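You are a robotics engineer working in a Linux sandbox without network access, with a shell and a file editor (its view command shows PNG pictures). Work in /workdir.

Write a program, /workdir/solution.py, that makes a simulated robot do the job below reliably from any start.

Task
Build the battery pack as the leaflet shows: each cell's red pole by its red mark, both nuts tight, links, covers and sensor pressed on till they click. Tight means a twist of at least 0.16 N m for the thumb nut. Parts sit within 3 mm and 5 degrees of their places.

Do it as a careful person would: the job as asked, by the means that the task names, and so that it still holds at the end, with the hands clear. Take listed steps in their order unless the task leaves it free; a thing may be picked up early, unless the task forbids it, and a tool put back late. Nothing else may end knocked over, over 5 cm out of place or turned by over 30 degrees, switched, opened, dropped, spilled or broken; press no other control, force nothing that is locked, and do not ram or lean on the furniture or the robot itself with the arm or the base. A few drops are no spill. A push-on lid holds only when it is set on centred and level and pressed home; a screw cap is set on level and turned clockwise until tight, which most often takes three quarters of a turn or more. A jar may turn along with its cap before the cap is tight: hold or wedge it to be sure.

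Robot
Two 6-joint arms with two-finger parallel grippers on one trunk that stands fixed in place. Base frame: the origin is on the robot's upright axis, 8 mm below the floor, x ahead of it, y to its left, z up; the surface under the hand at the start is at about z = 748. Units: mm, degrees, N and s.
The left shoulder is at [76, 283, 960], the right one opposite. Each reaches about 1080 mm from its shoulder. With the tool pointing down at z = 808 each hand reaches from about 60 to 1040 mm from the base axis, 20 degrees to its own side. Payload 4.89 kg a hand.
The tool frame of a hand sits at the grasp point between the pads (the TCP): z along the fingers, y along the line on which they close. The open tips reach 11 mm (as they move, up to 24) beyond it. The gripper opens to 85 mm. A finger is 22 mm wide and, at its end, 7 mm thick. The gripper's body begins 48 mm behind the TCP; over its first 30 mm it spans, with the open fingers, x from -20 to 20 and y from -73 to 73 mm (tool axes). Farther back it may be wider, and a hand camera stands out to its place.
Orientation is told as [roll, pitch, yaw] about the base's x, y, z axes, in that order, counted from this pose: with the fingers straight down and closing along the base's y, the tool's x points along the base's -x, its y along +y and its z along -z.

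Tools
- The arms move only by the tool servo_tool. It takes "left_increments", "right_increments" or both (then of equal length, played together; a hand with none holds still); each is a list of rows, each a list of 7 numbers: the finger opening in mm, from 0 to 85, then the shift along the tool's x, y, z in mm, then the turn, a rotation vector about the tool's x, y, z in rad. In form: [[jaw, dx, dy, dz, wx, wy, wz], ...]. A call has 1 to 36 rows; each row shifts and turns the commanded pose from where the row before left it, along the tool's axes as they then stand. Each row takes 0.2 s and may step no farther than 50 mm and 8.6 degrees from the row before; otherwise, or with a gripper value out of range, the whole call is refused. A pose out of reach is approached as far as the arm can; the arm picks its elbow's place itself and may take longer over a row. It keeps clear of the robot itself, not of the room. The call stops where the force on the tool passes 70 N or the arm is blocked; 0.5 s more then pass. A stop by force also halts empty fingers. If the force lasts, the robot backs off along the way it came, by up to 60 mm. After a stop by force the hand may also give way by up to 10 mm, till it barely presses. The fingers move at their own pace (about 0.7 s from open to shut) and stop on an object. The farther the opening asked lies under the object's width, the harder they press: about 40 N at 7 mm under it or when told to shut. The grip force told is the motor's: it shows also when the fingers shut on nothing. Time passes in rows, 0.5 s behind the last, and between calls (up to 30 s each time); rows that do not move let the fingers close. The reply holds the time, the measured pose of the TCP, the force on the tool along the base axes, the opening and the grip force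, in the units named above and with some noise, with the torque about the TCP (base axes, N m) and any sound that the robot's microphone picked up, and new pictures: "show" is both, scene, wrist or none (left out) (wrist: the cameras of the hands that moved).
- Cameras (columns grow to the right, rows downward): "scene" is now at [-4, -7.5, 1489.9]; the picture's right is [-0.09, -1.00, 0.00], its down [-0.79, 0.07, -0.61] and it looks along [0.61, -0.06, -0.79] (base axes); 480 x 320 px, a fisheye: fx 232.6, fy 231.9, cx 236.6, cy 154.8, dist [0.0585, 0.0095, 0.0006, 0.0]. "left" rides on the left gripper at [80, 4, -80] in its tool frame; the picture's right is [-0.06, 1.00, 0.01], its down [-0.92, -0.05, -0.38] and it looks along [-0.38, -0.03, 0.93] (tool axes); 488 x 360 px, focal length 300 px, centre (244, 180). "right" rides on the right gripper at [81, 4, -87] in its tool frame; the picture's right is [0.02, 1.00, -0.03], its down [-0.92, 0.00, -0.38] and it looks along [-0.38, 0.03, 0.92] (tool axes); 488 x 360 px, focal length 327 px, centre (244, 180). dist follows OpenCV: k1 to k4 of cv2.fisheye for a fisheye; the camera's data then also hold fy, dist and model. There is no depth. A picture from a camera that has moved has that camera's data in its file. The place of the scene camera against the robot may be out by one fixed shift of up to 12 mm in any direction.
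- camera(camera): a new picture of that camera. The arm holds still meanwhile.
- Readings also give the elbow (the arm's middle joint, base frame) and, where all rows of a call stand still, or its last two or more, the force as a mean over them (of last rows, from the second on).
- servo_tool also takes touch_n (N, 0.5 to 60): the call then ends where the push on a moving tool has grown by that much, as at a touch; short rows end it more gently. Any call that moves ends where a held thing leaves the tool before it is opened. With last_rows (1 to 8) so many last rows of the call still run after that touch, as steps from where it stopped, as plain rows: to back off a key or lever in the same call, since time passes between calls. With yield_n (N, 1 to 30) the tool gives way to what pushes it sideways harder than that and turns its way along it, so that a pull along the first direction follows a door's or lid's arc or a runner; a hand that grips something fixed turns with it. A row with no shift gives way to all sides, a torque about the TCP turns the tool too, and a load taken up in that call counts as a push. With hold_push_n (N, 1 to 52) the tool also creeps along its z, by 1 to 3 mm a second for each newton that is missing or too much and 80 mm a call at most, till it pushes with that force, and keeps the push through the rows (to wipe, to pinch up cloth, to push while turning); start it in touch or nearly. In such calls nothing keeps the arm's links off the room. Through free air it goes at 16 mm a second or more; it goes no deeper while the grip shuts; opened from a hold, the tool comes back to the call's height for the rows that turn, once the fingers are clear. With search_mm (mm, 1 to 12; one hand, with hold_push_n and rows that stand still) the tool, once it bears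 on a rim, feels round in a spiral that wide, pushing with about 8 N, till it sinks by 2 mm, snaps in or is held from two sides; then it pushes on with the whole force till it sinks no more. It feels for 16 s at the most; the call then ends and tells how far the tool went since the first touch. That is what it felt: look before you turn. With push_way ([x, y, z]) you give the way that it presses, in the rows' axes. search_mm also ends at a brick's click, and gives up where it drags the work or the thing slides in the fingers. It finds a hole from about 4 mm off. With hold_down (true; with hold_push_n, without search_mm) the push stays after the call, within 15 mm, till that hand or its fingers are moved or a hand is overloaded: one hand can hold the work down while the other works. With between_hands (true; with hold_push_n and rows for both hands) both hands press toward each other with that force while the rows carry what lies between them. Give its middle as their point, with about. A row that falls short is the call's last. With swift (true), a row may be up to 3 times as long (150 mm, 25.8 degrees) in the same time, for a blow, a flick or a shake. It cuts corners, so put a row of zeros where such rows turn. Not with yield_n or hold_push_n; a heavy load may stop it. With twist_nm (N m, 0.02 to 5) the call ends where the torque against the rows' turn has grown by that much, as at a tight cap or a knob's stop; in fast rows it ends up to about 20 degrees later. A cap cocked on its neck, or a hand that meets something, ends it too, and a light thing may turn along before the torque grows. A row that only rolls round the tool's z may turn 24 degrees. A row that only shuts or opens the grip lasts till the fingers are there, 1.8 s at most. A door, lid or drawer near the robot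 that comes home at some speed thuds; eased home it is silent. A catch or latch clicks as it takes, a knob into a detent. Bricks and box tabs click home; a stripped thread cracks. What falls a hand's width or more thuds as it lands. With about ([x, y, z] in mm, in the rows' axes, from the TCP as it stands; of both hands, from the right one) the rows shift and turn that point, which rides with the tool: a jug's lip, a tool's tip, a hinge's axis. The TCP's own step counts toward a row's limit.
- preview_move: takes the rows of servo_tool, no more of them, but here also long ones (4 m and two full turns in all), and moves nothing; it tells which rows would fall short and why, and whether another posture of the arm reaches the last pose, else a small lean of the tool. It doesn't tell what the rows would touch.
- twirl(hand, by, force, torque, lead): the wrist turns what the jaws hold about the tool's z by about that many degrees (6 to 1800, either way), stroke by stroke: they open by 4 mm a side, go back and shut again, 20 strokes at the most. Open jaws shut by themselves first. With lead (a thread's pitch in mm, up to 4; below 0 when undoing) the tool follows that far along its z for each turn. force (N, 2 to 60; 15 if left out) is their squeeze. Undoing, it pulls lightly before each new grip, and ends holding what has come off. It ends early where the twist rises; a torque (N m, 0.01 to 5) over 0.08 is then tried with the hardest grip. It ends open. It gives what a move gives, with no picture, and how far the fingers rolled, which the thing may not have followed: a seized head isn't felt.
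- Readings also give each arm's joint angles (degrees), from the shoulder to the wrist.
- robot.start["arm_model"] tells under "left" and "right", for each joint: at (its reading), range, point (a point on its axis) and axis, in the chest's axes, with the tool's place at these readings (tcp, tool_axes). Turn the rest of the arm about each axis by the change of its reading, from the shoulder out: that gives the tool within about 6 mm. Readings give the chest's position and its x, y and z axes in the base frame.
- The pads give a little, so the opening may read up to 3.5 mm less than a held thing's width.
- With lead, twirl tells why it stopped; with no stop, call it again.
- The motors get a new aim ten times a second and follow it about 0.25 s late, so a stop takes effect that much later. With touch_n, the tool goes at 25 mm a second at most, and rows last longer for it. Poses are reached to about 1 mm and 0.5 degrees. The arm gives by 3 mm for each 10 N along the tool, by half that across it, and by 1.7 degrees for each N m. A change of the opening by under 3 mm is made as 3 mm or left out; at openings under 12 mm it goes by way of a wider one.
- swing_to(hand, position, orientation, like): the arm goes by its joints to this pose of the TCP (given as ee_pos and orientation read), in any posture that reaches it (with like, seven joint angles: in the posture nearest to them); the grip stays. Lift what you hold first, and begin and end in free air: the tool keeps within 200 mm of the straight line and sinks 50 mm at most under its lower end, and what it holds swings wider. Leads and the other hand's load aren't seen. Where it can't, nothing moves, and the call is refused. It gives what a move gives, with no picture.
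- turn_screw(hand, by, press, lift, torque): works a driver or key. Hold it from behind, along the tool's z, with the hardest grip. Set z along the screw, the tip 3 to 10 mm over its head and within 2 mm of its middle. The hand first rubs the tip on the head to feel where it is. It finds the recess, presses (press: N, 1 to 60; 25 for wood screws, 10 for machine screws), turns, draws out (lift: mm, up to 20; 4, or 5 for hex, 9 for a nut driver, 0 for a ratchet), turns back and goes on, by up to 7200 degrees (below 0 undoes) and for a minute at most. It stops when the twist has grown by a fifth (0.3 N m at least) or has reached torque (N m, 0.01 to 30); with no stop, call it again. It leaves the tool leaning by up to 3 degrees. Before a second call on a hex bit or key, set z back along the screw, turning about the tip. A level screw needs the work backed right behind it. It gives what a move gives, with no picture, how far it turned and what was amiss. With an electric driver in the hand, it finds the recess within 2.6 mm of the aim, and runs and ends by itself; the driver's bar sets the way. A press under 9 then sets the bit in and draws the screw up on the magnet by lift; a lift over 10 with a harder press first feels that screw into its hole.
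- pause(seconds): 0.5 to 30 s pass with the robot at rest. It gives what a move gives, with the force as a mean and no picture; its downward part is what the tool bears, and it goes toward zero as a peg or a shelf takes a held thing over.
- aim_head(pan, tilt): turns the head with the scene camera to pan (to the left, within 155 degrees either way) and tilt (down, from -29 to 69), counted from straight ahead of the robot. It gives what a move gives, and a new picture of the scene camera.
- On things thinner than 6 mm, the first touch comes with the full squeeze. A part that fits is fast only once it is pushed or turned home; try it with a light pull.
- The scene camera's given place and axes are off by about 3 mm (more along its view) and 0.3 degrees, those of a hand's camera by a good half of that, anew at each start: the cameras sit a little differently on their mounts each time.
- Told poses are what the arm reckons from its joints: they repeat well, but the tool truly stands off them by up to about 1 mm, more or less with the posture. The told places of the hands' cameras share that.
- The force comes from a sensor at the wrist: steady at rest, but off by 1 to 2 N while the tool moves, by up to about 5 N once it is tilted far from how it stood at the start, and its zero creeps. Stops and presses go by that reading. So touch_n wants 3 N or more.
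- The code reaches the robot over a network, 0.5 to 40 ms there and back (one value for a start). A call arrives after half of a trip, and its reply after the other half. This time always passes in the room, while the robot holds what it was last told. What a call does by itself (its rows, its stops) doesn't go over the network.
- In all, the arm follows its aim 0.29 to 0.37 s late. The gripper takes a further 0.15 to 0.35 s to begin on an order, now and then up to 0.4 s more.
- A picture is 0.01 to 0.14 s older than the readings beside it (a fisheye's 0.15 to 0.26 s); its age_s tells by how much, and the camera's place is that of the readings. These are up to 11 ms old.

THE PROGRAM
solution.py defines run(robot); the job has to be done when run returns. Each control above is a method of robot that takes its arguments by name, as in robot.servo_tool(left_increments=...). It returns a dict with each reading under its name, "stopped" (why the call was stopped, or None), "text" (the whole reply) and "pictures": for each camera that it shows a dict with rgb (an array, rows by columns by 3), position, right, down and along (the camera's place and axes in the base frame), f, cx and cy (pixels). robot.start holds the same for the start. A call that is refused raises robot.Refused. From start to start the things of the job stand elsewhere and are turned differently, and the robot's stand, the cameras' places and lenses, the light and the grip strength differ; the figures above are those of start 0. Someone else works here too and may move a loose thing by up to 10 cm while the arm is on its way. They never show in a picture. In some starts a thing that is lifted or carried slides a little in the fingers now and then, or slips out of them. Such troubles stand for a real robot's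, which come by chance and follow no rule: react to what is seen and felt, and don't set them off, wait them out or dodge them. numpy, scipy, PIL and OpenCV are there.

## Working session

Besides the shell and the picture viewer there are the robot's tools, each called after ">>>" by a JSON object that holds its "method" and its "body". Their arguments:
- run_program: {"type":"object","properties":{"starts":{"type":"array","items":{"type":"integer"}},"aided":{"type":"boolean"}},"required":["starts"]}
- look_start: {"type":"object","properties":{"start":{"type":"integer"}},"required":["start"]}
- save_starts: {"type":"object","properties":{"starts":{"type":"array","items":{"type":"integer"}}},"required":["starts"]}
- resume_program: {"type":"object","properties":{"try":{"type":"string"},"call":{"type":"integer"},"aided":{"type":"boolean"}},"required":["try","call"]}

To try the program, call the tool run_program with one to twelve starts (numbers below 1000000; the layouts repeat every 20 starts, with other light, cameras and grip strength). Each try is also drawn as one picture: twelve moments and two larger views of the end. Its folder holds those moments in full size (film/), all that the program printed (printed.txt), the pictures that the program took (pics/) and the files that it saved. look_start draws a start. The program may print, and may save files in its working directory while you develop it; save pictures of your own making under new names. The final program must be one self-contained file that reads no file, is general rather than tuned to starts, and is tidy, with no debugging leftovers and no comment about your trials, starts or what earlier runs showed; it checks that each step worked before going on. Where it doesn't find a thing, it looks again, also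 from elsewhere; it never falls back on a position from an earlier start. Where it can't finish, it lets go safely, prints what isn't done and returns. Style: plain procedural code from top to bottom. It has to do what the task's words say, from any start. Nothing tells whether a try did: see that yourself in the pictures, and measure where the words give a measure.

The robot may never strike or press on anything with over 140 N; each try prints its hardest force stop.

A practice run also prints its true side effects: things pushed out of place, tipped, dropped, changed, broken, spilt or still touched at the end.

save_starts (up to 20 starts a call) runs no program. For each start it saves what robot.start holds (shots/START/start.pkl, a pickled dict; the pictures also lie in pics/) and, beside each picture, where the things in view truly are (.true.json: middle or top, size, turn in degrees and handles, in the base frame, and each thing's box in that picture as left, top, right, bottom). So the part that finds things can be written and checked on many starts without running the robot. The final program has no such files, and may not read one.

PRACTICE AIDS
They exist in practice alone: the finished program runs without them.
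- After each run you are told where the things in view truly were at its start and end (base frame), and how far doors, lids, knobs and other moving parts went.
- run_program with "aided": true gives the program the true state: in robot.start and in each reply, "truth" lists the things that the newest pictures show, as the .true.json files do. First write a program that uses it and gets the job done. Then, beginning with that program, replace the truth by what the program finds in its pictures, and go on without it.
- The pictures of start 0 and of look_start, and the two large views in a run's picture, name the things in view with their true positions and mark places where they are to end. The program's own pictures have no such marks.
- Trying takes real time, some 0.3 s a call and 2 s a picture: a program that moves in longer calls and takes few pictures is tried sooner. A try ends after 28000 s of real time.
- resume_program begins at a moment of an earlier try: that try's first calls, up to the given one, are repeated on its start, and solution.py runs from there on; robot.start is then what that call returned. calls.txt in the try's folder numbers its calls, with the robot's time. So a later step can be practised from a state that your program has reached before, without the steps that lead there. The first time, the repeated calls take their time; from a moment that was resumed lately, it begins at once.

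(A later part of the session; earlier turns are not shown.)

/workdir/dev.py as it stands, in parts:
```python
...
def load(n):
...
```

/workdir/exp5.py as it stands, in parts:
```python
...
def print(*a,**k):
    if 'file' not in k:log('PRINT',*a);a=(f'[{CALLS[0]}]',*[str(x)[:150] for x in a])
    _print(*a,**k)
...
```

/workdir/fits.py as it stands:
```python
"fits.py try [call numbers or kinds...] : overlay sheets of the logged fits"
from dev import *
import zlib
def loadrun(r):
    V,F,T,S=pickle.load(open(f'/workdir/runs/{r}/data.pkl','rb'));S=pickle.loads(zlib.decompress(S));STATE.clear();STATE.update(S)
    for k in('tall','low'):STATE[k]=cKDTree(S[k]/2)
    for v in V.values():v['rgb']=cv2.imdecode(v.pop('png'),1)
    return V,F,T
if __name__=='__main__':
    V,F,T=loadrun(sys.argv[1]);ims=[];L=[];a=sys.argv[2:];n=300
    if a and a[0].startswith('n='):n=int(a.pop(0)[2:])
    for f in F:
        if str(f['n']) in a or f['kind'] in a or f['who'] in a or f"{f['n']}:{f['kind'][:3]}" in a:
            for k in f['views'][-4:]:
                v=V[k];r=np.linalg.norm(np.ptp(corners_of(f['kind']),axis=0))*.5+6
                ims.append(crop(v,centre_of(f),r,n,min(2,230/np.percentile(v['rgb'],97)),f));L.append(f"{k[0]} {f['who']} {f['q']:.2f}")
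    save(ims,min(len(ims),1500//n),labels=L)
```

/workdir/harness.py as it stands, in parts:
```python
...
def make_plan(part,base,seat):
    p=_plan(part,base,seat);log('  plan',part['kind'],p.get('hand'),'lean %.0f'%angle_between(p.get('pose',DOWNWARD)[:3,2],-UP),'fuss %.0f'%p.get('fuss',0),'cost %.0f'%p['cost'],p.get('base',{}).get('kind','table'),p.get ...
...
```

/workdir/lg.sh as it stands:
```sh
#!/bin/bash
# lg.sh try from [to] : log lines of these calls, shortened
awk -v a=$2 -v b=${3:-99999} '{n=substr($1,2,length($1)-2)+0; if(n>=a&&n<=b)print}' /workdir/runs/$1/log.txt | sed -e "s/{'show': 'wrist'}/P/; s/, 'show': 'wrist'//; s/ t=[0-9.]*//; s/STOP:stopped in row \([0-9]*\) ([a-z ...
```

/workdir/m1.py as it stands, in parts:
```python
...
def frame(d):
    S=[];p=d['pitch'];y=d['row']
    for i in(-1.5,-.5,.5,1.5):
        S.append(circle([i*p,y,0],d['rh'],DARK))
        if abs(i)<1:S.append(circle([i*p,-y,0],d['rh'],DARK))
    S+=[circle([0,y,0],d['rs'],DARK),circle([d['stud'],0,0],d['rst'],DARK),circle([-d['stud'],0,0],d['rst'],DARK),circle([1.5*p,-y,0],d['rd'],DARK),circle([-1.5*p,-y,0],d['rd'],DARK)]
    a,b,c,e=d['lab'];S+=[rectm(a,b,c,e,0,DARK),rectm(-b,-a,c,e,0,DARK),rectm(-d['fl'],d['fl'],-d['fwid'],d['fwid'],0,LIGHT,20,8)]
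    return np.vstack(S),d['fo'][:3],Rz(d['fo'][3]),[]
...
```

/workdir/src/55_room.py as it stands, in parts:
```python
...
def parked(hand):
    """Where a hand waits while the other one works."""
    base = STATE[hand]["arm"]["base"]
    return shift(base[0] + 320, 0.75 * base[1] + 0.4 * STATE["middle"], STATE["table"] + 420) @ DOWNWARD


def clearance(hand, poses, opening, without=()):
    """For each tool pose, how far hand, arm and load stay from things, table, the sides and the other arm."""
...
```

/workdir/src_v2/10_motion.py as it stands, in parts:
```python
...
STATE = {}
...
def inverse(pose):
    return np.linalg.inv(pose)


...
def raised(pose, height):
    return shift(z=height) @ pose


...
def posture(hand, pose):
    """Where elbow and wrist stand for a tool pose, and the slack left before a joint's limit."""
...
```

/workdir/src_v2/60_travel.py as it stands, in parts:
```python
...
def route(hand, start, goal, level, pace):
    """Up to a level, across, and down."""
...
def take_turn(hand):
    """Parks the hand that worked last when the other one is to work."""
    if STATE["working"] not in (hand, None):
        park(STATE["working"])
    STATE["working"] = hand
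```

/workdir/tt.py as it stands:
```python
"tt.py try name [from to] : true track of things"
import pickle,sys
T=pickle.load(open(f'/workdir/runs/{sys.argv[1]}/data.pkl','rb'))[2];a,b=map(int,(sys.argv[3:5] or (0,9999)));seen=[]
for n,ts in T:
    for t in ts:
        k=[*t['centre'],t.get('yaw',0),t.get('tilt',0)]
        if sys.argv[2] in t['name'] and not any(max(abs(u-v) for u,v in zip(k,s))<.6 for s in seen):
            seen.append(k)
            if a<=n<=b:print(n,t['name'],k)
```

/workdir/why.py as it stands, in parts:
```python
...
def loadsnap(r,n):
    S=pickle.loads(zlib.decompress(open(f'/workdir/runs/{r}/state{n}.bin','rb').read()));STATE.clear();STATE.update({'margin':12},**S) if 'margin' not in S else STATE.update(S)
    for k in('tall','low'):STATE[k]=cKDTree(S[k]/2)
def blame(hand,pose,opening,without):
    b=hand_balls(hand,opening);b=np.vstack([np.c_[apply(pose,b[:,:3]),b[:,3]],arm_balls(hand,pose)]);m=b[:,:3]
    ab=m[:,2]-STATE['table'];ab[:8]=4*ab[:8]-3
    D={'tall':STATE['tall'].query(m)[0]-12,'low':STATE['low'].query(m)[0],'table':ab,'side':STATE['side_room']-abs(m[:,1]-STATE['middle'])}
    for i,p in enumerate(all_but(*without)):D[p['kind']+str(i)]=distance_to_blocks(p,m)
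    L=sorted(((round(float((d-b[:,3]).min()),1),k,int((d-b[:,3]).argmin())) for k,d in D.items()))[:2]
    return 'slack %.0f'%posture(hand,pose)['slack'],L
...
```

```bash
cd /workdir && export OMP_NUM_THREADS=1 OPENBLAS_NUM_THREADS=1 && python tt.py 030_start13 "case" 0 400; python tt.py 030_start13 "top frame" 150 400; W=170 ./lg.sh 030_start13 340 352 | grep -v "look_from\|park"; cat > t19.py <<'E'
from why import *
np.set_printoptions(precision=1,suppress=True,linewidth=200)
loadsnap('030_start13',298)
step=next(s for s in STATE['steps'] if not s['done']);part=step['part'];base=[p for p in STATE['parts'] if p['kind']=='frame'][0]
plan=make_plan(part,base,step['seat']);h=plan['hand'];S=STATE[h]
S.update(load=part,hold=plan['hold'])
start=raised(plan['pose'],30);goal=raised(plan['goal'],30)@inverse(plan['hold'])
print(start[:3,3],start[:3,2],goal[:3,3],goal[:3,2])
for level in [0, *np.arange(max(start[2, 3], goal[2, 3]), STATE["table"] + 460, 30)]:
    path = np.array([start] + route(h, start, goal, level, 20));room=clearance(h,path,46)
    ends = [room[end] - 2 + 0.1 * np.linalg.norm(path[:, :3, 3] - path[end, :3, 3], axis=1) for end in (0, -1)]
    bad=np.max(np.minimum(np.minimum(*ends), 18) - room);print(level,bad)
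    if bad<=0:break
for i,p in enumerate(route(h,start,goal,level,25)):
    print(i+1,p[:3,3],p[:3,2].round(2).tolist(),'roll %.0f'%posture(h,p)['roll'],blame(h,p,46,[part]),posture(h,p)['joints'][1:].round().tolist())
E
python t19.py
```

```text
25 pack case [685.0, -32.0, 780.0, -92.0, 0]
51 pack case [685.0, -31.0, 780.0, -92.0, 0]
181 pack case [684.0, -31.0, 780.0, -92.0, 0]
265 pack case [685.0, -31.0, 780.0, -91.0, 0]
266 pack case [683.0, -31.0, 781.0, -92.0, 1]
290 pack case [677.0, -33.0, 787.0, -92.0, 10]
291 pack case [678.0, -34.0, 789.0, -92.0, 9]
305 pack case [671.0, -30.0, 789.0, -92.0, 18]
306 pack case [673.0, -30.0, 788.0, -92.0, 16]
319 pack case [684.0, -32.0, 780.0, -92.0, 0]
333 pack case [672.0, -30.0, 789.0, -91.0, 19]
334 pack case [674.0, -30.0, 788.0, -91.0, 17]
335 pack case [681.0, -32.0, 785.0, -92.0, 9]
347 pack case [621.0, 1.0, 774.0, -84.0, 101]
151 top frame [576.0, -227.0, 768.0, -95.0, 0]
152 top frame [685.0, -31.0, 853.0, -92.0, 0]
153 top frame [685.0, -30.0, 839.0, -92.0, 0]
154 top frame [685.0, -31.0, 818.0, -92.0, 0]
169 top frame [685.0, -30.0, 818.0, -92.0, 0]
181 top frame [684.0, -30.0, 818.0, -92.0, 0]
266 top frame [683.0, -30.0, 818.0, -92.0, 1]
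269 top frame [684.0, -30.0, 817.0, -92.0, 0]
270 top frame [685.0, -30.0, 817.0, -92.0, 0]
281 top frame [685.0, -31.0, 817.0, -92.0, 0]
290 top frame [671.0, -32.0, 824.0, -92.0, 10]
291 top frame [671.0, -34.0, 825.0, -92.0, 9]
305 top frame [659.0, -29.0, 824.0, -92.0, 18]
306 top frame [662.0, -29.0, 823.0, -92.0, 16]
319 top frame [683.0, -31.0, 817.0, -92.0, 0]
333 top frame [659.0, -29.0, 824.0, -91.0, 19]
334 top frame [662.0, -29.0, 823.0, -91.0, 17]
335 top frame [675.0, -30.0, 822.0, -91.0, 9]
347 top frame [584.0, -2.0, 767.0, -84.0, 101]
[340] free_hands>let_go r 7 P [739.6,-220.3,803.3] F [-0.8,0.0,-0.5] T [-0.04,-0.17,0.06] w 53.6 0.0 
[340] === snapshot link
[342] where link on_edge 0.96 moved [-0.88 0.59 -0.51] at [ 796.82 -222.12 741.54] yaw -90.5 tilt 90.6
[342] plan link right lean 40 fuss 0 cost 22 table [600. 168.22 734.86]
[343] carry>take>travel r 30 P [755.4,-221.6,781.0] F [-0.7,0.2,-0.4] T [-0.04,-0.16,0.06] w 61.2 0.0 
[343] fit take link on_edge 0.88 moved [-0.03 -0.13 -0. ] [0. 0. 0.01] at [ 796.79 -222.25 741.54] yaw -90.5 tilt 90.6
[344] carry>take r 10 {'touch_n': 4} [773.4,-221.9,758.6] F [-0.9,0.2,-0.5] T [-0.06,-0.17,0.07] w 61.2 0.1 
[345] take>set_jaws r 2 [773.4,-221.9,758.9] F [-1.0,0.1,-0.4] T [-0.05,-0.19,0.07] w 45.6 72.7 
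[346] carry>lift r 8 {'touch_n': 5} [773.3,-222.1,788.8] F [-0.8,0.3,-0.8] T [-0.06,-0.18,0.03] w 45.6 73.2 
[347] carry>set_down>travel r 36 [604.6,132.8,849.4] F [-0.7,-0.5,-0.7] T [0.0,-0.14,0.15] w 45.6 72.5 
[348] carry>set_down>travel r 11 P [584.5,176.8,787.9] F [-0.9,-0.4,-0.6] T [-0.02,-0.13,0.15] w 45.6 72.9 
[348] fit hold link on_edge 0.87 moved [-0.19 0.22 -0.25 -0. -0.23 0.01] at [599.29 168.11 764.61]
[349] carry>set_down r 8 {'touch_n': 4} [584.8,177.1,765.1] F [-0.6,-0.7,-0.5] T [0.01,-0.09,0.17] w 45.6 72.1 
[350] carry>set_down r 14 {'touch_n': 3} [584.7,177.1,758.1] F [-0.6,-0.3,0.3] T [0.0,-0.1,0.14] w 45.6 72.6 TOUCH 10
[351] let_go>set_jaws r 2 [584.7,177.0,758.1] F [-0.8,-0.4,-0.2] T [-0.01,-0.1,0.16] w 53.6 0.1 
[352] carry>let_go r 7 P [547.6,198.7,792.7] F [-1.0,-0.5,-0.8] T [-0.03,-0.19,0.16] w 53.6 0.1 
[352] === snapshot link
[ 775.2 -221.6  789.7] [ 0.6 -0.  -0.8] [584.7 177.1 788.1] [ 0.7 -0.4 -0.6]
0 43.0
789.6680305037121 43.0
819.6680305037121 32.36838540024215
849.6680305037121 24.883722353182684
879.6680305037121 27.86462859426436
909.6680305037121 55.61470071803238
939.6680305037121 82.0294221606906
969.6680305037121 105.67123324801015
999.6680305037121 122.97985433572413
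1029.668030503712 127.29489155424527
1059.668030503712 127.74932816382628
1089.668030503712 127.12405956276345
1119.668030503712 127.77491570023295
1149.668030503712 127.42180736435213
1179.668030503712 127.77425784466828
1 [ 775.2 -221.6  814. ] [0.63, -0.05, -0.77] roll 9 ('slack 219', [(44.6, 'nut14', 36), (46.2, 'frame11', 36)]) [[563.0, -354.0, 939.0], [545.0, -221.0, 939.0], [623.0, -211.0, 1002.0]]
2 [ 775.2 -221.6  838.4] [0.63, -0.05, -0.77] roll 9 ('slack 219', [(59.4, 'nut14', 36), (64.9, 'frame11', 36)]) [[563.0, -354.0, 964.0], [545.0, -221.0, 964.0], [623.0, -211.0, 1026.0]]
3 [ 775.2 -221.6  862.8] [0.63, -0.05, -0.77] roll 9 ('slack 219', [(72.8, 'nut14', 43), (79.7, 'frame11', 43)]) [[563.0, -354.0, 988.0], [545.0, -221.0, 988.0], [623.0, -211.0, 1050.0]]
4 [ 775.2 -221.6  887.2] [0.63, -0.05, -0.77] roll 9 ('slack 219', [(87.1, 'nut14', 43), (96.1, 'frame11', 43)]) [[563.0, -354.0, 1012.0], [545.0, -221.0, 1012.0], [623.0, -211.0, 1075.0]]
5 [ 775.2 -221.6  911.5] [0.63, -0.05, -0.77] roll 9 ('slack 219', [(104.3, 'nut14', 43), (114.7, 'frame11', 43)]) [[563.0, -354.0, 1037.0], [545.0, -221.0, 1037.0], [623.0, -211.0, 1099.0]]
6 [ 775.2 -221.6  935.9] [0.63, -0.05, -0.77] roll 9 ('slack 219', [(123.4, 'nut14', 43), (124.6, 'tall', 49)]) [[563.0, -354.0, 1061.0], [545.0, -221.0, 1061.0], [623.0, -211.0, 1123.0]]
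7 [ 775.2 -221.6  960.3] [0.63, -0.05, -0.77] roll 9 ('slack 219', [(136.2, 'tall', 49), (143.8, 'nut14', 43)]) [[563.0, -354.0, 1085.0], [545.0, -221.0, 1085.0], [623.0, -211.0, 1148.0]]
8 [ 775.2 -221.6  984.7] [0.63, -0.05, -0.77] roll 9 ('slack 219', [(149.2, 'tall', 49), (165.1, 'nut14', 43)]) [[563.0, -354.0, 1110.0], [545.0, -221.0, 1110.0], [623.0, -211.0, 1172.0]]
9 [ 775.2 -221.6 1009. ] [0.63, -0.05, -0.77] roll 9 ('slack 219', [(163.4, 'tall', 49), (187.1, 'nut14', 43)]) [[563.0, -354.0, 1134.0], [545.0, -221.0, 1134.0], [623.0, -211.0, 1197.0]]
10 [ 775.2 -221.6 1033.4] [0.63, -0.05, -0.77] roll 9 ('slack 219', [(178.6, 'tall', 49), (209.4, 'nut14', 7)]) [[563.0, -354.0, 1159.0], [545.0, -221.0, 1159.0], [623.0, -211.0, 1221.0]]
11 [ 775.2 -221.6 1057.8] [0.63, -0.05, -0.77] roll 9 ('slack 219', [(194.5, 'tall', 49), (230.3, 'nut14', 7)]) [[563.0, -354.0, 1183.0], [545.0, -221.0, 1183.0], [623.0, -211.0, 1245.0]]
12 [ 775.2 -221.6 1082.2] [0.63, -0.05, -0.77] roll 9 ('slack 219', [(210.9, 'tall', 49), (248.9, 'side', 44)]) [[563.0, -354.0, 1207.0], [545.0, -221.0, 1207.0], [623.0, -211.0, 1270.0]]
13 [ 775.2 -221.6 1106.5] [0.63, -0.05, -0.77] roll 9 ('slack 219', [(227.1, 'tall', 49), (247.9, 'side', 44)]) [[563.0, -354.0, 1232.0], [545.0, -221.0, 1232.0], [623.0, -211.0, 1294.0]]
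14 [ 775.2 -221.6 1130.9] [0.63, -0.05, -0.77] roll 9 ('slack 219', [(243.8, 'tall', 49), (246.9, 'side', 44)]) [[563.0, -354.0, 1256.0], [545.0, -221.0, 1256.0], [623.0, -211.0, 1318.0]]
15 [ 775.2 -221.6 1155.3] [0.63, -0.05, -0.77] roll 9 ('slack 212', [(246.2, 'side', 44), (260.8, 'tall', 48)]) [[563.0, -354.0, 1280.0], [545.0, -221.0, 1280.0], [623.0, -211.0, 1343.0]]
16 [ 775.2 -221.6 1179.7] [0.63, -0.05, -0.77] roll 9 ('slack 199', [(245.6, 'side', 44), (275.7, 'tall', 48)]) [[563.0, -354.0, 1305.0], [545.0, -221.0, 1305.0], [623.0, -211.0, 1367.0]]
17 [ 775.2 -221.6 1179.7] [0.63, -0.05, -0.77] roll 9 ('slack 199', [(245.6, 'side', 44), (275.7, 'tall', 48)]) [[563.0, -354.0, 1305.0], [545.0, -221.0, 1305.0], [623.0, -211.0, 1367.0]]
18 [ 769.9 -210.5 1179.7] [0.63, -0.06, -0.77] roll 6 ('slack 200', [(248.4, 'side', 44), (279.2, 'tall', 48)]) [[560.0, -342.0, 1304.0], [540.0, -209.0, 1304.0], [617.0, -197.0, 1367.0]]
19 [ 764.6 -199.4 1179.7] [0.64, -0.06, -0.77] roll 3 ('slack 200', [(251.2, 'side', 44), (282.8, 'tall', 48)]) [[558.0, -330.0, 1304.0], [534.0, -198.0, 1304.0], [611.0, -184.0, 1366.0]]
20 [ 759.3 -188.4 1179.7] [0.64, -0.07, -0.77] roll -0 ('slack 201', [(254.1, 'side', 44), (286.7, 'tall', 48)]) [[556.0, -317.0, 1303.0], [528.0, -186.0, 1303.0], [605.0, -170.0, 1365.0]]
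21 [ 754.  -177.3 1179.7] [0.64, -0.08, -0.76] roll -4 ('slack 195', [(257.1, 'side', 44), (290.8, 'tall', 48)]) [[553.0, -305.0, 1302.0], [523.0, -175.0, 1302.0], [599.0, -157.0, 1365.0]]
22 [ 748.7 -166.2 1179.7] [0.64, -0.09, -0.76] roll -7 ('slack 190', [(260.2, 'side', 44), (295.2, 'tall', 48)]) [[551.0, -293.0, 1302.0], [517.0, -163.0, 1302.0], [593.0, -143.0, 1364.0]]
23 [ 743.5 -155.1 1179.7] [0.64, -0.1, -0.76] roll -10 ('slack 184', [(263.3, 'side', 44), (299.6, 'tall', 48)]) [[549.0, -281.0, 1302.0], [512.0, -152.0, 1302.0], [588.0, -130.0, 1363.0]]
24 [ 738.2 -144.1 1179.7] [0.65, -0.11, -0.75] roll -13 ('slack 178', [(266.6, 'side', 44), (304.5, 'tall', 48)]) [[546.0, -268.0, 1301.0], [506.0, -140.0, 1301.0], [582.0, -116.0, 1362.0]]
25 [ 732.9 -133.  1179.7] [0.65, -0.12, -0.75] roll -16 ('slack 172', [(270.0, 'side', 44), (309.4, 'tall', 48)]) [[544.0, -256.0, 1301.0], [501.0, -129.0, 1301.0], [576.0, -103.0, 1362.0]]
26 [ 727.6 -121.9 1179.7] [0.65, -0.13, -0.75] roll -19 ('slack 166', [(273.6, 'side', 44), (313.3, 'nut14', 7)]) [[542.0, -243.0, 1301.0], [495.0, -117.0, 1301.0], [570.0, -90.0, 1361.0]]
27 [ 722.3 -110.9 1179.7] [0.65, -0.14, -0.74] roll -22 ('slack 160', [(277.3, 'side', 44), (312.1, 'nut14', 7)]) [[539.0, -230.0, 1300.0], [490.0, -106.0, 1300.0], [565.0, -76.0, 1360.0]]
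28 [ 717.   -99.8 1179.7] [0.65, -0.15, -0.74] roll -25 ('slack 155', [(281.2, 'side', 44), (311.2, 'nut14', 7)]) [[537.0, -218.0, 1300.0], [485.0, -94.0, 1300.0], [559.0, -63.0, 1359.0]]
29 [ 711.7  -88.7 1179.7] [0.66, -0.16, -0.74] roll -28 ('slack 149', [(285.3, 'side', 44), (310.8, 'nut14', 7)]) [[534.0, -205.0, 1300.0], [479.0, -83.0, 1300.0], [553.0, -49.0, 1358.0]]
30 [ 706.4  -77.6 1179.7] [0.66, -0.17, -0.73] roll -31 ('slack 143', [(289.5, 'side', 44), (311.0, 'nut14', 7)]) [[532.0, -192.0, 1300.0], [474.0, -71.0, 1300.0], [548.0, -36.0, 1357.0]]
31 [ 701.1  -66.6 1179.7] [0.66, -0.18, -0.73] roll -34 ('slack 138', [(294.0, 'side', 44), (311.6, 'nut14', 7)]) [[530.0, -179.0, 1300.0], [468.0, -60.0, 1300.0], [542.0, -22.0, 1356.0]]
32 [ 695.8  -55.5 1179.7] [0.66, -0.19, -0.73] roll -37 ('slack 132', [(298.7, 'side', 44), (312.6, 'nut14', 7)]) [[527.0, -166.0, 1300.0], [463.0, -49.0, 1300.0], [536.0, -9.0, 1356.0]]
33 [ 690.5  -44.4 1179.7] [0.66, -0.2, -0.72] roll -40 ('slack 127', [(303.5, 'side', 44), (313.8, 'cell2', 7)]) [[525.0, -154.0, 1300.0], [458.0, -37.0, 1300.0], [531.0, 4.0, 1355.0]]
34 [ 685.2  -33.3 1179.7] [0.66, -0.21, -0.72] roll -43 ('slack 122', [(308.6, 'side', 44), (313.9, 'cell2', 7)]) [[522.0, -141.0, 1300.0], [453.0, -26.0, 1300.0], [525.0, 18.0, 1354.0]]
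35 [ 679.9  -22.3 1179.7] [0.66, -0.22, -0.71] roll -47 ('slack 117', [(313.9, 'side', 44), (314.0, 'nut15', 4)]) [[520.0, -128.0, 1300.0], [448.0, -14.0, 1300.0], [519.0, 31.0, 1353.0]]
36 [ 674.6  -11.2 1179.7] [0.66, -0.23, -0.71] roll -50 ('slack 112', [(312.3, 'nut15', 4), (314.1, 'cell4', 4)]) [[517.0, -115.0, 1300.0], [442.0, -3.0, 1300.0], [514.0, 45.0, 1352.0]]
37 [ 669.4   -0.1 1179.7] [0.67, -0.24, -0.71] roll -53 ('slack 107', [(311.0, 'nut15', 4), (313.7, 'cell1', 4)]) [[514.0, -102.0, 1301.0], [437.0, 8.0, 1301.0], [508.0, 58.0, 1351.0]]
38 [ 664.1   11.  1179.7] [0.67, -0.25, -0.7] roll -56 ('slack 102', [(310.3, 'nut15', 4), (313.5, 'cell1', 4)]) [[512.0, -88.0, 1301.0], [432.0, 20.0, 1301.0], [503.0, 71.0, 1350.0]]
39 [ 658.8   22.  1179.7] [0.67, -0.26, -0.7] roll -59 ('slack 97', [(310.1, 'nut15', 4), (313.7, 'cell1', 4)]) [[509.0, -75.0, 1302.0], [427.0, 31.0, 1302.0], [497.0, 85.0, 1349.0]]
40 [ 653.5   33.1 1179.7] [0.67, -0.27, -0.69] roll -62 ('slack 93', [(310.4, 'nut15', 4), (314.3, 'cell1', 4)]) [[506.0, -62.0, 1302.0], [422.0, 42.0, 1302.0], [492.0, 98.0, 1348.0]]
41 [ 648.2   44.2 1179.7] [0.67, -0.28, -0.69] roll -65 ('slack 88', [(311.2, 'nut15', 4), (315.5, 'cell1', 4)]) [[503.0, -49.0, 1303.0], [417.0, 54.0, 1303.0], [486.0, 111.0, 1346.0]]
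42 [ 642.9   55.3 1179.7] [0.67, -0.29, -0.68] roll -68 ('slack 84', [(312.3, 'nut15', 4), (317.1, 'cell1', 4)]) [[500.0, -36.0, 1303.0], [412.0, 65.0, 1303.0], [481.0, 125.0, 1345.0]]
43 [ 637.6   66.3 1179.7] [0.67, -0.3, -0.68] roll -71 ('slack 80', [(313.6, 'nut15', 4), (319.2, 'cell1', 4)]) [[498.0, -23.0, 1304.0], [407.0, 77.0, 1304.0], [475.0, 138.0, 1344.0]]
44 [ 632.3   77.4 1179.7] [0.67, -0.31, -0.68] roll -74 ('slack 76', [(315.3, 'nut15', 4), (321.8, 'cell1', 4)]) [[495.0, -10.0, 1305.0], [403.0, 88.0, 1305.0], [470.0, 152.0, 1343.0]]
45 [ 627.    88.5 1179.7] [0.67, -0.32, -0.67] roll -77 ('slack 72', [(317.4, 'nut15', 4), (324.8, 'cell1', 4)]) [[492.0, 4.0, 1306.0], [398.0, 99.0, 1306.0], [464.0, 165.0, 1342.0]]
46 [ 621.7   99.6 1179.7] [0.67, -0.32, -0.67] roll -80 ('slack 68', [(319.9, 'nut15', 4), (328.3, 'cell1', 4)]) [[489.0, 17.0, 1307.0], [393.0, 111.0, 1307.0], [459.0, 178.0, 1341.0]]
47 [ 616.4  110.6 1179.7] [0.67, -0.33, -0.66] roll -83 ('slack 64', [(322.9, 'nut15', 4), (332.1, 'cell1', 4)]) [[486.0, 30.0, 1308.0], [388.0, 122.0, 1308.0], [454.0, 191.0, 1340.0]]
48 [ 611.1  121.7 1179.7] [0.67, -0.34, -0.66] roll -87 ('slack 61', [(326.3, 'nut15', 4), (336.4, 'cell1', 4)]) [[483.0, 44.0, 1309.0], [384.0, 134.0, 1309.0], [448.0, 205.0, 1338.0]]
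49 [ 605.8  132.8 1179.7] [0.67, -0.35, -0.65] roll -90 ('slack 58', [(330.1, 'nut15', 4), (341.1, 'cell1', 4)]) [[480.0, 57.0, 1310.0], [379.0, 146.0, 1310.0], [443.0, 218.0, 1337.0]]
50 [ 600.5  143.9 1179.7] [0.67, -0.36, -0.65] roll -93 ('slack 55', [(334.4, 'nut15', 4), (345.1, 'frame11', 4)]) [[477.0, 71.0, 1312.0], [375.0, 157.0, 1312.0], [438.0, 231.0, 1336.0]]
51 [ 595.2  154.9 1179.7] [0.67, -0.37, -0.64] roll -96 ('slack 52', [(339.0, 'nut15', 4), (341.6, 'side', 54)]) [[474.0, 84.0, 1313.0], [370.0, 169.0, 1313.0], [432.0, 245.0, 1335.0]]
52 [ 590.   166.  1179.7] [0.67, -0.38, -0.63] roll -99 ('slack 49', [(328.3, 'side', 54), (343.9, 'nut15', 4)]) [[471.0, 98.0, 1315.0], [366.0, 181.0, 1315.0], [427.0, 258.0, 1333.0]]
53 [ 584.7  177.1 1179.7] [0.67, -0.39, -0.63] roll -102 ('slack 46', [(315.1, 'side', 54), (349.2, 'nut15', 4)]) [[468.0, 111.0, 1316.0], [362.0, 193.0, 1316.0], [422.0, 271.0, 1332.0]]
54 [ 584.7  177.1 1179.7] [0.67, -0.39, -0.63] roll -102 ('slack 46', [(315.1, 'side', 54), (349.2, 'nut15', 4)]) [[468.0, 111.0, 1316.0], [362.0, 193.0, 1316.0], [422.0, 271.0, 1332.0]]
55 [ 584.7  177.1 1155.2] [0.67, -0.39, -0.63] roll -102 ('slack 46', [(315.1, 'side', 54), (326.7, 'nut15', 4)]) [[468.0, 111.0, 1291.0], [362.0, 193.0, 1291.0], [422.0, 271.0, 1307.0]]
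56 [ 584.7  177.1 1130.7] [0.67, -0.39, -0.63] roll -102 ('slack 46', [(304.4, 'nut15', 4), (313.4, 'frame11', 4)]) [[468.0, 111.0, 1267.0], [362.0, 193.0, 1267.0], [422.0, 271.0, 1283.0]]
57 [ 584.7  177.1 1106.3] [0.67, -0.39, -0.63] roll -102 ('slack 46', [(282.4, 'nut15', 4), (290.9, 'frame11', 4)]) [[468.0, 111.0, 1243.0], [362.0, 193.0, 1243.0], [422.0, 271.0, 1259.0]]
58 [ 584.7  177.1 1081.8] [0.67, -0.39, -0.63] roll -102 ('slack 46', [(260.9, 'nut15', 4), (268.7, 'frame11', 4)]) [[468.0, 111.0, 1218.0], [362.0, 193.0, 1218.0], [422.0, 271.0, 1234.0]]
59 [ 584.7  177.1 1057.3] [0.67, -0.39, -0.63] roll -102 ('slack 46', [(240.0, 'nut15', 4), (247.0, 'frame11', 4)]) [[468.0, 111.0, 1194.0], [362.0, 193.0, 1194.0], [422.0, 271.0, 1210.0]]
60 [ 584.7  177.1 1032.8] [0.67, -0.39, -0.63] roll -102 ('slack 46', [(219.8, 'nut15', 4), (225.8, 'frame11', 4)]) [[468.0, 111.0, 1169.0], [362.0, 193.0, 1169.0], [422.0, 271.0, 1185.0]]
61 [ 584.7  177.1 1008.4] [0.67, -0.39, -0.63] roll -102 ('slack 46', [(200.6, 'nut15', 4), (205.4, 'frame11', 4)]) [[468.0, 111.0, 1145.0], [362.0, 193.0, 1145.0], [422.0, 271.0, 1161.0]]
62 [584.7 177.1 983.9] [0.67, -0.39, -0.63] roll -102 ('slack 46', [(182.5, 'nut15', 4), (185.9, 'frame11', 4)]) [[468.0, 111.0, 1120.0], [362.0, 193.0, 1120.0], [422.0, 271.0, 1136.0]]
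63 [584.7 177.1 959.4] [0.67, -0.39, -0.63] roll -102 ('slack 46', [(166.1, 'nut15', 4), (167.7, 'frame11', 4)]) [[468.0, 111.0, 1096.0], [362.0, 193.0, 1096.0], [422.0, 271.0, 1112.0]]
64 [584.7 177.1 934.9] [0.67, -0.39, -0.63] roll -102 ('slack 46', [(150.9, 'nut15', 7), (151.3, 'frame11', 4)]) [[468.0, 111.0, 1071.0], [362.0, 193.0, 1071.0], [422.0, 271.0, 1087.0]]
65 [584.7 177.1 910.5] [0.67, -0.39, -0.63] roll -102 ('slack 46', [(136.3, 'frame11', 7), (136.8, 'case0', 5)]) [[468.0, 111.0, 1047.0], [362.0, 193.0, 1047.0], [422.0, 271.0, 1063.0]]
66 [584.7 177.1 886. ] [0.67, -0.39, -0.63] roll -102 ('slack 46', [(122.5, 'case0', 7), (122.8, 'frame11', 7)]) [[468.0, 111.0, 1022.0], [362.0, 193.0, 1022.0], [422.0, 271.0, 1038.0]]
67 [584.7 177.1 861.5] [0.67, -0.39, -0.63] roll -102 ('slack 46', [(111.3, 'table', 8), (111.5, 'case0', 7)]) [[468.0, 111.0, 998.0], [362.0, 193.0, 998.0], [422.0, 271.0, 1014.0]]
68 [584.7 177.1 837.1] [0.67, -0.39, -0.63] roll -102 ('slack 46', [(86.8, 'table', 8), (104.8, 'case0', 7)]) [[468.0, 111.0, 973.0], [362.0, 193.0, 973.0], [422.0, 271.0, 989.0]]
69 [584.7 177.1 812.6] [0.67, -0.39, -0.63] roll -102 ('slack 46', [(62.3, 'table', 8), (103.3, 'case0', 7)]) [[468.0, 111.0, 949.0], [362.0, 193.0, 949.0], [422.0, 271.0, 965.0]]
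70 [584.7 177.1 788.1] [0.67, -0.39, -0.63] roll -102 ('slack 46', [(37.8, 'table', 8), (93.3, 'low', 28)]) [[468.0, 111.0, 924.0], [362.0, 193.0, 924.0], [422.0, 271.0, 940.0]]
71 [584.7 177.1 788.1] [0.67, -0.39, -0.63] roll -102 ('slack 46', [(37.8, 'table', 8), (93.3, 'low', 28)]) [[468.0, 111.0, 924.0], [362.0, 193.0, 924.0], [422.0, 271.0, 940.0]]
72 [584.7 177.1 788.1] [0.67, -0.39, -0.63] roll -102 ('slack 46', [(37.8, 'table', 8), (93.3, 'low', 28)]) [[468.0, 111.0, 924.0], [362.0, 193.0, 924.0], [422.0, 271.0, 940.0]]
```

```bash
cd /workdir && python tt.py 030_start9 "case" 300 700 | head -5; W=140 ./lg.sh 030_start9 444 492 | grep -v "look_from\|park" | head -50;  W=330 ./lg.sh 030_start9 486 491
```

```text
450 pack case [718.0, -123.0, 785.0, -88.0, 90]
466 pack case [717.0, -121.0, 785.0, -89.0, 90]
467 pack case [716.0, -120.0, 785.0, -89.0, 90]
471 pack case [715.0, -120.0, 785.0, -89.0, 90]
[444] lies sensor on_edge 0.76 lead 0.19 at [770.2 -24.32 751.27] z axis [-0.57 -0.82 -0. ]
[448] lies sensor on_edge 0.80 lead 0.31 at [770.22 -24.27 751.37] z axis [-0.57 -0.82 0. ]
[448] plan sensor left lean 28 fuss 31 cost 83 table [ 780. -225.41 751.91]
[450] carry>take>travel l 27 P [777.2,-12.4,798.4] F [0.2,2.4,1.2] T [-0.25,-0.01,0.03] w 18.8 0.1 
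[450] fit take sensor on_edge 0.08 moved [ 0.18 0.01 -0.01] [-0. -0. -0.01] at [770.41 -24.26 751.37] yaw -35.0 tilt 90.0
[450] PRINT sensor: it is not where it was
[450] === snapshot sensor
[454] where sensor on_edge 0.10 moved [ 0.1 -1.01 0.31] at [770.32 -25.28 751.69] yaw -35.3 tilt 90.0
[454] lies sensor on_edge 0.84 lead 0.43 at [782.12 -21.29 752.7 ] z axis [ 0.66 -0.75 0. ]
[454] plan sensor right lean 34 fuss 0 cost 15 holder [ 823.3 -141.21 755.63]
[457] where holder on_edge 0.88 moved [-0.04 -0.51 0.97] at [ 823.25 -141.72 745.75] yaw 83.6 tilt 0.0
[458] carry>take>travel r 16 P [808.8,-51.7,799.0] F [1.6,-0.8,-1.6] T [0.18,0.29,0.02] w 27.3 0.1 
[458] fit take sensor on_edge 0.34 moved [ 0.01 -1.36 -0.08] [0. 0. 0.01] at [782.13 -22.65 752.61] yaw 41.7 tilt 90.0
[459] carry>take r 10 {'touch_n': 4} [798.0,-40.6,773.8] F [1.8,-0.3,-1.2] T [0.1,0.28,0.05] w 27.3 0.0 
[460] take>set_jaws r 2 [798.0,-40.6,773.8] F [1.8,0.1,-1.0] T [0.04,0.26,0.06] w 10.7 68.7 
[461] carry>lift r 8 {'touch_n': 5} [797.9,-40.6,804.2] F [1.7,-0.5,-1.3] T [0.13,0.26,0.03] w 10.7 68.7 
[462] carry>insert>travel r 36 [820.5,-162.4,815.5] F [-0.3,2.2,-2.5] T [0.08,-0.05,-0.08] w 10.7 69.0 
[463] carry>insert>travel r 3 P [820.5,-162.4,815.6] F [-0.4,2.1,-2.5] T [0.09,-0.06,-0.11] w 10.7 68.6 
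[463] fit hold sensor on_edge 0.95 moved [ 1.1 -0.05 1.76 -0. -0.35 -0. ] at [ 823.13 -139.35 791.55]
[463] fit insert holder on_edge 0.88 moved [-0.23 0.76 0.01] [ 0. 0. -0.01] at [ 823.02 -140.96 745.76] yaw 83.6 tilt 0.0
[464] insert>go_exactly r 6 [820.6,-164.2,792.4] F [-0.3,1.4,-2.5] T [0.16,-0.05,-0.05] w 10.7 68.3 
[465] carry>insert r 14 {'touch_n': 4} [820.3,-164.7,787.4] F [0.1,1.7,-1.7] T [0.17,0.01,-0.05] w 10.7 69.0 TOUCH 7
[466] carry>insert r 2 P [820.3,-164.9,787.5] F [0.0,1.7,-2.6] T [0.2,-0.04,-0.05] w 10.7 68.9 
[466] fit hold sensor on_edge 0.71 moved [ 0.13 0.02 0.15 -0. -0.2 -0. ] at [ 822.74 -141.77 763.36]
[467] carry>insert r 4 {'hold_push_n': 10,'search_mm': 2,'push_way': [-0.8270805742745618,0.0058860157881976405,0.562052558463888]} [822.9,-
[468] carry>insert r 6 {'touch_n': 4} [822.9,-163.8,781.5] F [-0.4,2.1,-1.5] T [0.12,-0.03,-0.03] w 10.7 68.7 TOUCH 3
[469] let_go>set_jaws r 2 [822.9,-163.8,781.5] F [-0.1,1.7,-2.4] T [0.12,-0.02,-0.02] w 19.7 0.0 
[470] carry>let_go r 7 P [820.7,-209.5,812.0] F [-0.3,1.8,-3.1] T [0.19,-0.01,-0.03] w 19.7 0.1 
[470] === snapshot sensor
[472] where sensor on_edge 0.89 moved [-0.54 -0.88 -0.76] at [ 823.36 -141.28 756.75] yaw 175.6 tilt 1.8
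[472] plan sensor right lean 2 fuss 0 cost 1 frame [710.23 -78.02 826.51]
[474] where frame on_edge 0.14 moved [ 0.63 -0.72 0.67] at [696.03 -77.01 821.38] yaw -96.6 tilt 0.0
[483] where frame on_edge 0.08 moved [-0.65 -1.02 -0.34] at [825.79 72.56 820.37] yaw -96.7 tilt 0.0
[489] PRINT sensor: the right hand did not get where it was sent
[489] === snapshot sensor
[490] PRINT sensor: the left hand did not get where it was sent
[490] === snapshot sensor
[491] PRINT sensor: the left hand did not get where it was sent
[491] === snapshot sensor
[492] PRINT sensor: the left hand did not get where it was sent
[492] === snapshot sensor
[486] look_round>look_from>travel l 21 P [895.6,175.7,1092.2] F [1.4,1.3,1.3] T [-0.1,0.2,-0.15] w 85.3 0.0 
[487] look_round>look_from>travel l 35 P [768.7,142.4,1105.7] F [1.3,0.8,0.9] T [-0.1,0.21,-0.08] w 85.3 0.1 
[488] look_round>look_from>travel l 22 P [757.0,15.5,1105.3] F [1.4,0.8,1.0] T [-0.12,0.25,-0.08] w 85.3 0.0 
[489] look_round>look_from>travel r 32 P [713.5,-109.8,1004.5] F [0.3,0.6,0.3] T [-0.11,0.03,-0.03] w 85.3 0.0 right hand out of reach,approached as far as the arm can: row 19 (row 19: the arm would meet the other arm; short by 25.0 mm and 6.0 degrees)
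[489] PRINT sensor: the right hand did not get where it was sent
[489] === snapshot sensor
[490] look_round>look_from>travel l 15 P [757.9,14.2,1104.3] F [1.3,1.0,0.9] T [-0.15,0.22,-0.08] w 85.3 0.1 left hand out of reach,approached as far as the arm can: row 3 (row 3: the arm would meet the other arm; short by 38.0 mm and 6.0 degrees)
[490] PRINT sensor: the left hand did not get where it was sent
[490] === snapshot sensor
[491] look_round>look_from>travel l 15 P [757.8,14.3,1104.3] F [1.2,1.0,1.2] T [-0.15,0.2,-0.07] w 85.3 0.1 left hand out of reach,approached as far as the arm can: row 3 (row 3: the arm would meet the other arm; short by 39.0 mm and 6.0 degrees)
[491] PRINT sensor: the left hand did not get where it was sent
[491] === snapshot sensor
```

```bash
cd /workdir && W=200 ./lg.sh 030_start9 440 450 | cut -c1-160;  W=120 ./lg.sh 030_start9 476 489 | grep -v where
```

```text
[440] advance>bear_down r 19 {'touch_n': 28} [660.9,-72.7,848.8] F [1.2,3.0,0.7] T [-0.32,-0.15,-0.24] w 43.2 66.7 TOUCH 15
[441] let_go>set_jaws r 2 [660.9,-72.7,848.0] F [-1.4,2.2,-0.5] T [-0.23,-0.15,-0.2] w 50.8 0.0 
[442] advance>let_go r 7 P [615.6,-67.5,878.7] F [-1.9,2.3,-1.1] T [-0.21,-0.28,-0.2] w 50.8 0.0 
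[442] fit advance link on_edge 0.82 moved [-0.01 -0.39 -0.27] [ 0. 0. -0.] at [680.55 -74.96 826.25] yaw -96.6 tilt 0.0
[442] === snapshot sensor
[443] look_round>look_from>travel r 22 P [791.9,-66.1,817.3] F [0.7,0.8,-1.2] T [-0.02,0.14,0.04] w 84.7 0.0 
[444] look_round>look_from>travel r 26 P [773.4,-8.2,826.9] F [1.0,-1.1,-0.1] T [0.11,0.14,-0.1] w 84.7 0.1 
[444] lies sensor on_edge 0.76 lead 0.19 at [770.2 -24.32 751.27] z axis [-0.57 -0.82 -0. ]
[445] look_round>look_from>travel r 36 [783.4,-36.6,829.6] F [1.4,-0.4,-1.2] T [0.1,0.26,-0.01] w 84.7 0.1 
[446] look_round>look_from>travel r 2 P [783.4,-36.6,829.5] F [1.4,-0.3,-1.4] T [0.08,0.25,-0.01] w 84.7 0.0 
[447] look_round>look_from>travel r 36 [771.1,-5.0,825.9] F [1.0,-0.8,0.4] T [0.14,0.15,-0.1] w 84.7 0.1 
[448] look_round>look_from>travel r 1 P [771.2,-5.0,826.1] F [1.2,-0.9,0.6] T [0.16,0.16,-0.11] w 84.7 0.0 
[448] lies sensor on_edge 0.80 lead 0.31 at [770.22 -24.27 751.37] z axis [-0.57 -0.82 0. ]
[448] plan sensor left lean 28 fuss 31 cost 83 table [ 780. -225.41 751.91]
[449] take_turn>park>travel r 27 [380.7,-345.4,1166.6] F [0.8,0.4,0.1] T [-0.06,0.12,-0.02] w 84.7 0.0 
[450] carry>take>travel l 27 P [777.2,-12.4,798.4] F [0.2,2.4,1.2] T [-0.25,-0.01,0.03] w 18.8 0.1 
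[450] fit take sensor on_edge 0.08 moved [ 0.18 0.01 -0.01] [-0. -0. -0.01] at [770.41 -24.26 751.37] yaw -35.0 tilt 90.0
[450] PRINT sensor: it is not where it was
[450] === snapshot sensor
[476] look_round>look_from>travel r 1 P [765.3,-135.8,1109.9] F [0.9,0.0,-0.8] T [-0.01,0.16,-0.01] w 85.3 0.0 
[477] look_round>look_from>travel r 25 P [709.0,38.0,1101.5] F [0.7,-0.4,0.3] T [0.06,0.09,-0.03] w 85.3 0.1 
[478] look_round>look_from>travel r 36 [632.9,-12.2,1109.5] F [0.6,0.2,-0.1] T [-0.04,0.09,-0.04] w 85.3 0.0 
[479] look_round>look_from>travel r 8 P [626.1,-16.7,1110.8] F [0.4,0.2,0.0] T [-0.03,0.08,-0.02] w 85.3 0.1 
[480] look_round>look_from>travel r 22 P [636.4,-145.7,1110.4] F [0.7,0.5,0.1] T [-0.09,0.1,-0.03] w 85.3 0.1 
[481] look_round>look_from>travel r 19 P [824.9,73.4,930.2] F [0.5,0.1,0.2] T [-0.03,0.07,-0.03] w 85.3 0.1 
[482] look_round>look_from>travel r 36 [794.7,77.4,926.2] F [0.8,0.6,0.4] T [-0.12,0.13,-0.02] w 85.3 0.1 
[483] look_round>look_from>travel r 4 P [794.7,77.4,926.1] F [0.8,0.4,0.3] T [-0.1,0.15,-0.03] w 85.3 0.1 
[484] take_turn>park>travel r 28 [380.5,-346.2,1165.7] F [1.0,0.0,0.0] T [-0.01,0.16,-0.03] w 85.3 0.0 
[485] look_round>look_from>travel l 25 P [787.8,-11.7,1103.5] F [1.6,0.5,0.9] T [-0.08,0.28,-0.06] w 85.3 0.1 
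[486] look_round>look_from>travel l 21 P [895.6,175.7,1092.2] F [1.4,1.3,1.3] T [-0.1,0.2,-0.15] w 85.3 0.0 
[487] look_round>look_from>travel l 35 P [768.7,142.4,1105.7] F [1.3,0.8,0.9] T [-0.1,0.21,-0.08] w 85.3 0.1 
[488] look_round>look_from>travel l 22 P [757.0,15.5,1105.3] F [1.4,0.8,1.0] T [-0.12,0.25,-0.08] w 85.3 0.0 
[489] look_round>look_from>travel r 32 P [713.5,-109.8,1004.5] F [0.3,0.6,0.3] T [-0.11,0.03,-0.03] w 85.3 0.0 right han
[489] === snapshot sensor
```

```bash
cd /workdir && export OMP_NUM_THREADS=1 OPENBLAS_NUM_THREADS=1 && cat > t19.py <<'E'
from why import *
np.set_printoptions(precision=1,suppress=True,linewidth=200)
loadsnap('030_start9',442)
V,F,T,_=pickle.load(open('runs/030_start9/data.pkl','rb'))
print([(n,[t['tilt'] for t in ts if 'case' in t['name'] or 'frame' in t['name']]) for n,ts in T if 441<n<452])
P=[('right',V[(a,'right')]['tool'],V[(b,'right')]['tool']) for a,b in((442,443),(443,444),(444,446),(446,448))]+[('right',V[(448,'right')]['tool'],parked('right')),('left',parked('left'),V[(450,'left')]['tool'])]
for h,start,goal in P:
  out=[]
  for level in [0, *np.arange(max(start[2, 3], goal[2, 3]), STATE["table"] + 460, 30)]:
    path = np.array([start] + route(h, start, goal, level, 20));room=clearance(h,path,85)
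    ends = [room[end] - 2 + 0.1 * np.linalg.norm(path[:, :3, 3] - path[end, :3, 3], axis=1) for end in (0, -1)]
    bad=np.max(np.minimum(np.minimum(*ends), 18) - room);out.append((round(level),round(bad),round(room.min())))
    if bad<=0:break
  print(h,room[[0,-1]],out)
E
python t19.py
```

```text
[(442, [0, 0]), (443, [0, 0]), (444, [0, 0]), (445, [0, 0]), (446, [0, 0]), (447, [0, 0]), (448, [0, 0]), (449, [0]), (450, [90, 90]), (451, [90, 90])]
right [62.8 24.4] [(0, 24, -6), (879, -4, 22)]
right [24.4 12. ] [(0, -2, 12)]
right [12.  21.4] [(0, 11, 0), (830, 10, 1), (860, -2, 12)]
right [21.4 19. ] [(0, 22, -4), (830, 20, -2), (860, -1, 19)]
right [ 19.  236.3] [(0, 12, 6), (1166, -2, 19)]
left [120.7  -3.5] [(0, -2, -4)]
```

```bash
cd /workdir && export OMP_NUM_THREADS=1 OPENBLAS_NUM_THREADS=1
python tt.py 030_start8 "frame" 0 700 | head; W=150 ./lg.sh 030_start8 170 215 | grep -v "look_from\|park" | head -50; python fits.py 030_start8 n=300 189 190 | tail -3
```

```text
1 top frame [891.0, 302.0, 746.0, 108.0, 21]
[170] take>set_jaws l 2 [700.1,-38.5,803.4] F [0.2,-0.6,2.6] T [0.06,0.01,0.01] w 53.2 38.9 
[171] carry>lift l 9 {'touch_n': 9} [699.8,-38.0,832.6] F [-0.3,-0.1,-2.2] T [-0.02,-0.07,-0.02] w 53.2 39.8 
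[172] carry>insert>travel l 36 [843.4,130.2,902.1] F [-0.4,-0.4,-2.5] T [0.04,-0.08,-0.02] w 53.2 40.0 
[173] carry>insert>travel l 3 P [843.3,130.2,902.1] F [-0.1,0.0,-2.2] T [-0.02,-0.04,-0.01] w 53.2 39.2 
[173] fit hold cell on_edge 0.65 moved [ 0.18 0.01 -0.7 0.03 -1.14 -0.2 ] at [843.29 128.71 832.6 ]
[174] insert>go_exactly l 5 [842.6,129.8,886.1] F [-1.0,-0.4,-1.6] T [0.04,-0.17,-0.01] w 53.2 40.1 
[175] carry>insert l 36 {'touch_n': 4} [843.1,129.9,833.1] F [-0.4,-0.8,-1.8] T [-0.06,-0.14,-0.03] w 53.2 39.9 
[176] carry>insert l 23 {'touch_n': 4} [843.3,129.6,807.2] F [-0.6,-0.2,-1.7] T [0.0,-0.11,-0.01] w 53.2 39.3 TOUCH 21
[177] let_go>set_jaws l 2 [842.9,130.5,807.4] F [-1.0,-0.1,0.4] T [-0.02,-0.18,-0.02] w 61.5 0.0 
[178] advance>let_go l 7 P [842.4,128.8,862.1] F [-0.8,0.0,-0.2] T [-0.03,-0.14,-0.02] w 61.5 0.0 
[178] fit advance cell on_edge 0.88 moved [ 0.28 0.52 -0.41] [ 0. 0. -0.08] at [842.88 130.53 737.17] yaw -85.1 tilt 0.0
[178] === snapshot frame
[180] where frame on_edge 0.43 moved [-2.24 -0.26 -3.29] at [890.28 301.98 746.61] yaw 108.0 tilt 31.5
[180] lies frame on_edge 0.93 lead 1.35 at [889.7 301.61 742.69] z axis [0.33 0.11 0.94]
[180] plan frame left lean 9 fuss 37 cost 1095 table [700. -38.32 733.35]
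[180] PRINT frame: no hand gets at it
[180] === snapshot frame
[182] where frame on_edge 0.92 moved [-0.18 0. -0.08] at [889.52 301.61 742.61] yaw 107.9 tilt 20.6
[182] plan frame left lean 9 fuss 34 cost 1094 table [700. -38.32 733.35]
[182] plan frame left lean 9 fuss 34 cost 1091 table [700. -38.32 733.35]
[182] plan frame left lean 21 fuss 15 cost 1072 case [846.66 82.97 811.35]
[182] PRINT frame: no hand gets at it
[182] === snapshot frame
[184] where frame on_edge 0.92 moved [0.22 0.01 0.37] at [889.74 301.62 742.98] yaw 107.9 tilt 20.5
[184] plan frame left lean 10 fuss 35 cost 1095 table [700. -38.32 733.35]
[184] plan frame left lean 10 fuss 35 cost 1092 table [700. -38.32 733.35]
[184] plan frame left lean 21 fuss 15 cost 1070 case [846.66 82.97 811.35]
[184] plan frame left lean 23 fuss 25 cost 43 case [846.66 82.97 811.35]
[186] where case on_edge 0.92 moved [-0.09 -0.25 -0.11] at [846.58 82.72 732.85] yaw 94.9 tilt 0.0
[187] carry>take>travel l 36 [890.5,359.4,791.9] F [-0.5,0.5,0.0] T [-0.09,-0.1,0.03] w 71.2 0.1 
[188] carry>take>travel l 4 P [890.4,359.4,791.8] F [-0.4,0.2,0.0] T [-0.05,-0.08,0.01] w 71.2 0.0 
[188] fit take frame on_edge 0.87 moved [-0.07 0.64 -0.04] [-0. 0. -0.06] at [889.67 302.26 742.94] yaw 107.8 tilt 20.5
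[189] carry>take l 10 {'touch_n': 4} [883.3,351.9,768.7] F [-0.9,0.5,0.7] T [-0.03,-0.18,0.04] w 71.2 0.0 the left forearm leant on something,up to 22
[190] carry>take l 4 [890.0,359.9,790.3] F [-0.9,0.3,-0.2] T [-0.06,-0.15,0.02] w 71.2 0.0 the left forearm leant on something,up to 22 N
[190] PRINT frame: the fingers met something on their way to it
[190] === snapshot frame
[192] where frame on_edge 0.92 moved [ 0.02 -0.57 -0.16] at [889.69 301.69 742.79] yaw 107.9 tilt 20.6
[192] plan frame left lean 10 fuss 35 cost 1095 table [700. -38.32 733.35]
[192] plan frame left lean 10 fuss 35 cost 1092 table [700. -38.32 733.35]
[192] plan frame left lean 23 fuss 10 cost 1093 case [846.58 82.72 811.23]
[192] plan frame left lean 23 fuss 25 cost 89 case [846.58 82.72 811.23]
[194] where case on_edge 0.96 moved [ 0.07 0.19 -0.02] at [846.64 82.91 732.83] yaw 94.9 tilt 0.0
[195] carry>take>travel l 15 P [890.7,359.7,790.8] F [-1.0,-0.1,-0.4] T [-0.02,-0.15,0.03] w 71.2 0.1 
[195] fit take frame on_edge 0.91 moved [ 0.09 0.02 -0.01] [ 0. -0. -0.07] at [889.79 301.71 742.77] yaw 107.8 tilt 20.6
[196] carry>take l 10 {'touch_n': 4} [883.4,351.0,769.0] F [-1.5,0.8,0.1] T [-0.11,-0.25,0.08] w 71.2 0.0 the left forearm leant on something,up to 25
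[197] carry>take l 4 [890.0,358.9,790.5] F [-1.1,0.7,0.0] T [-0.09,-0.18,0.05] w 71.2 0.0 the left forearm leant on something,up to 25 N
[197] PRINT frame: the fingers met something on their way to it
[197] === snapshot frame
[199] where frame on_edge 0.92 moved [-0.11 -0.05 0.08] at [889.68 301.66 742.86] yaw 107.9 tilt 20.5
[199] plan frame left lean 10 fuss 35 cost 1094 table [700. -38.32 733.35]Traceback (most recent call last):
  File "/workdir/fits.py", line 17, in <module>
    save(ims,min(len(ims),1500//n),labels=L)
    ~~~~^^^^^^^^^^^^^^^^^^^^^^^^^^^^^^^^^^^^
  File "/workdir/dev.py", line 22, in save
    H=max(i.shape[0] for i in o);W=max(i.shape[1] for i in o)
ValueError: max() iterable argument is empty
```

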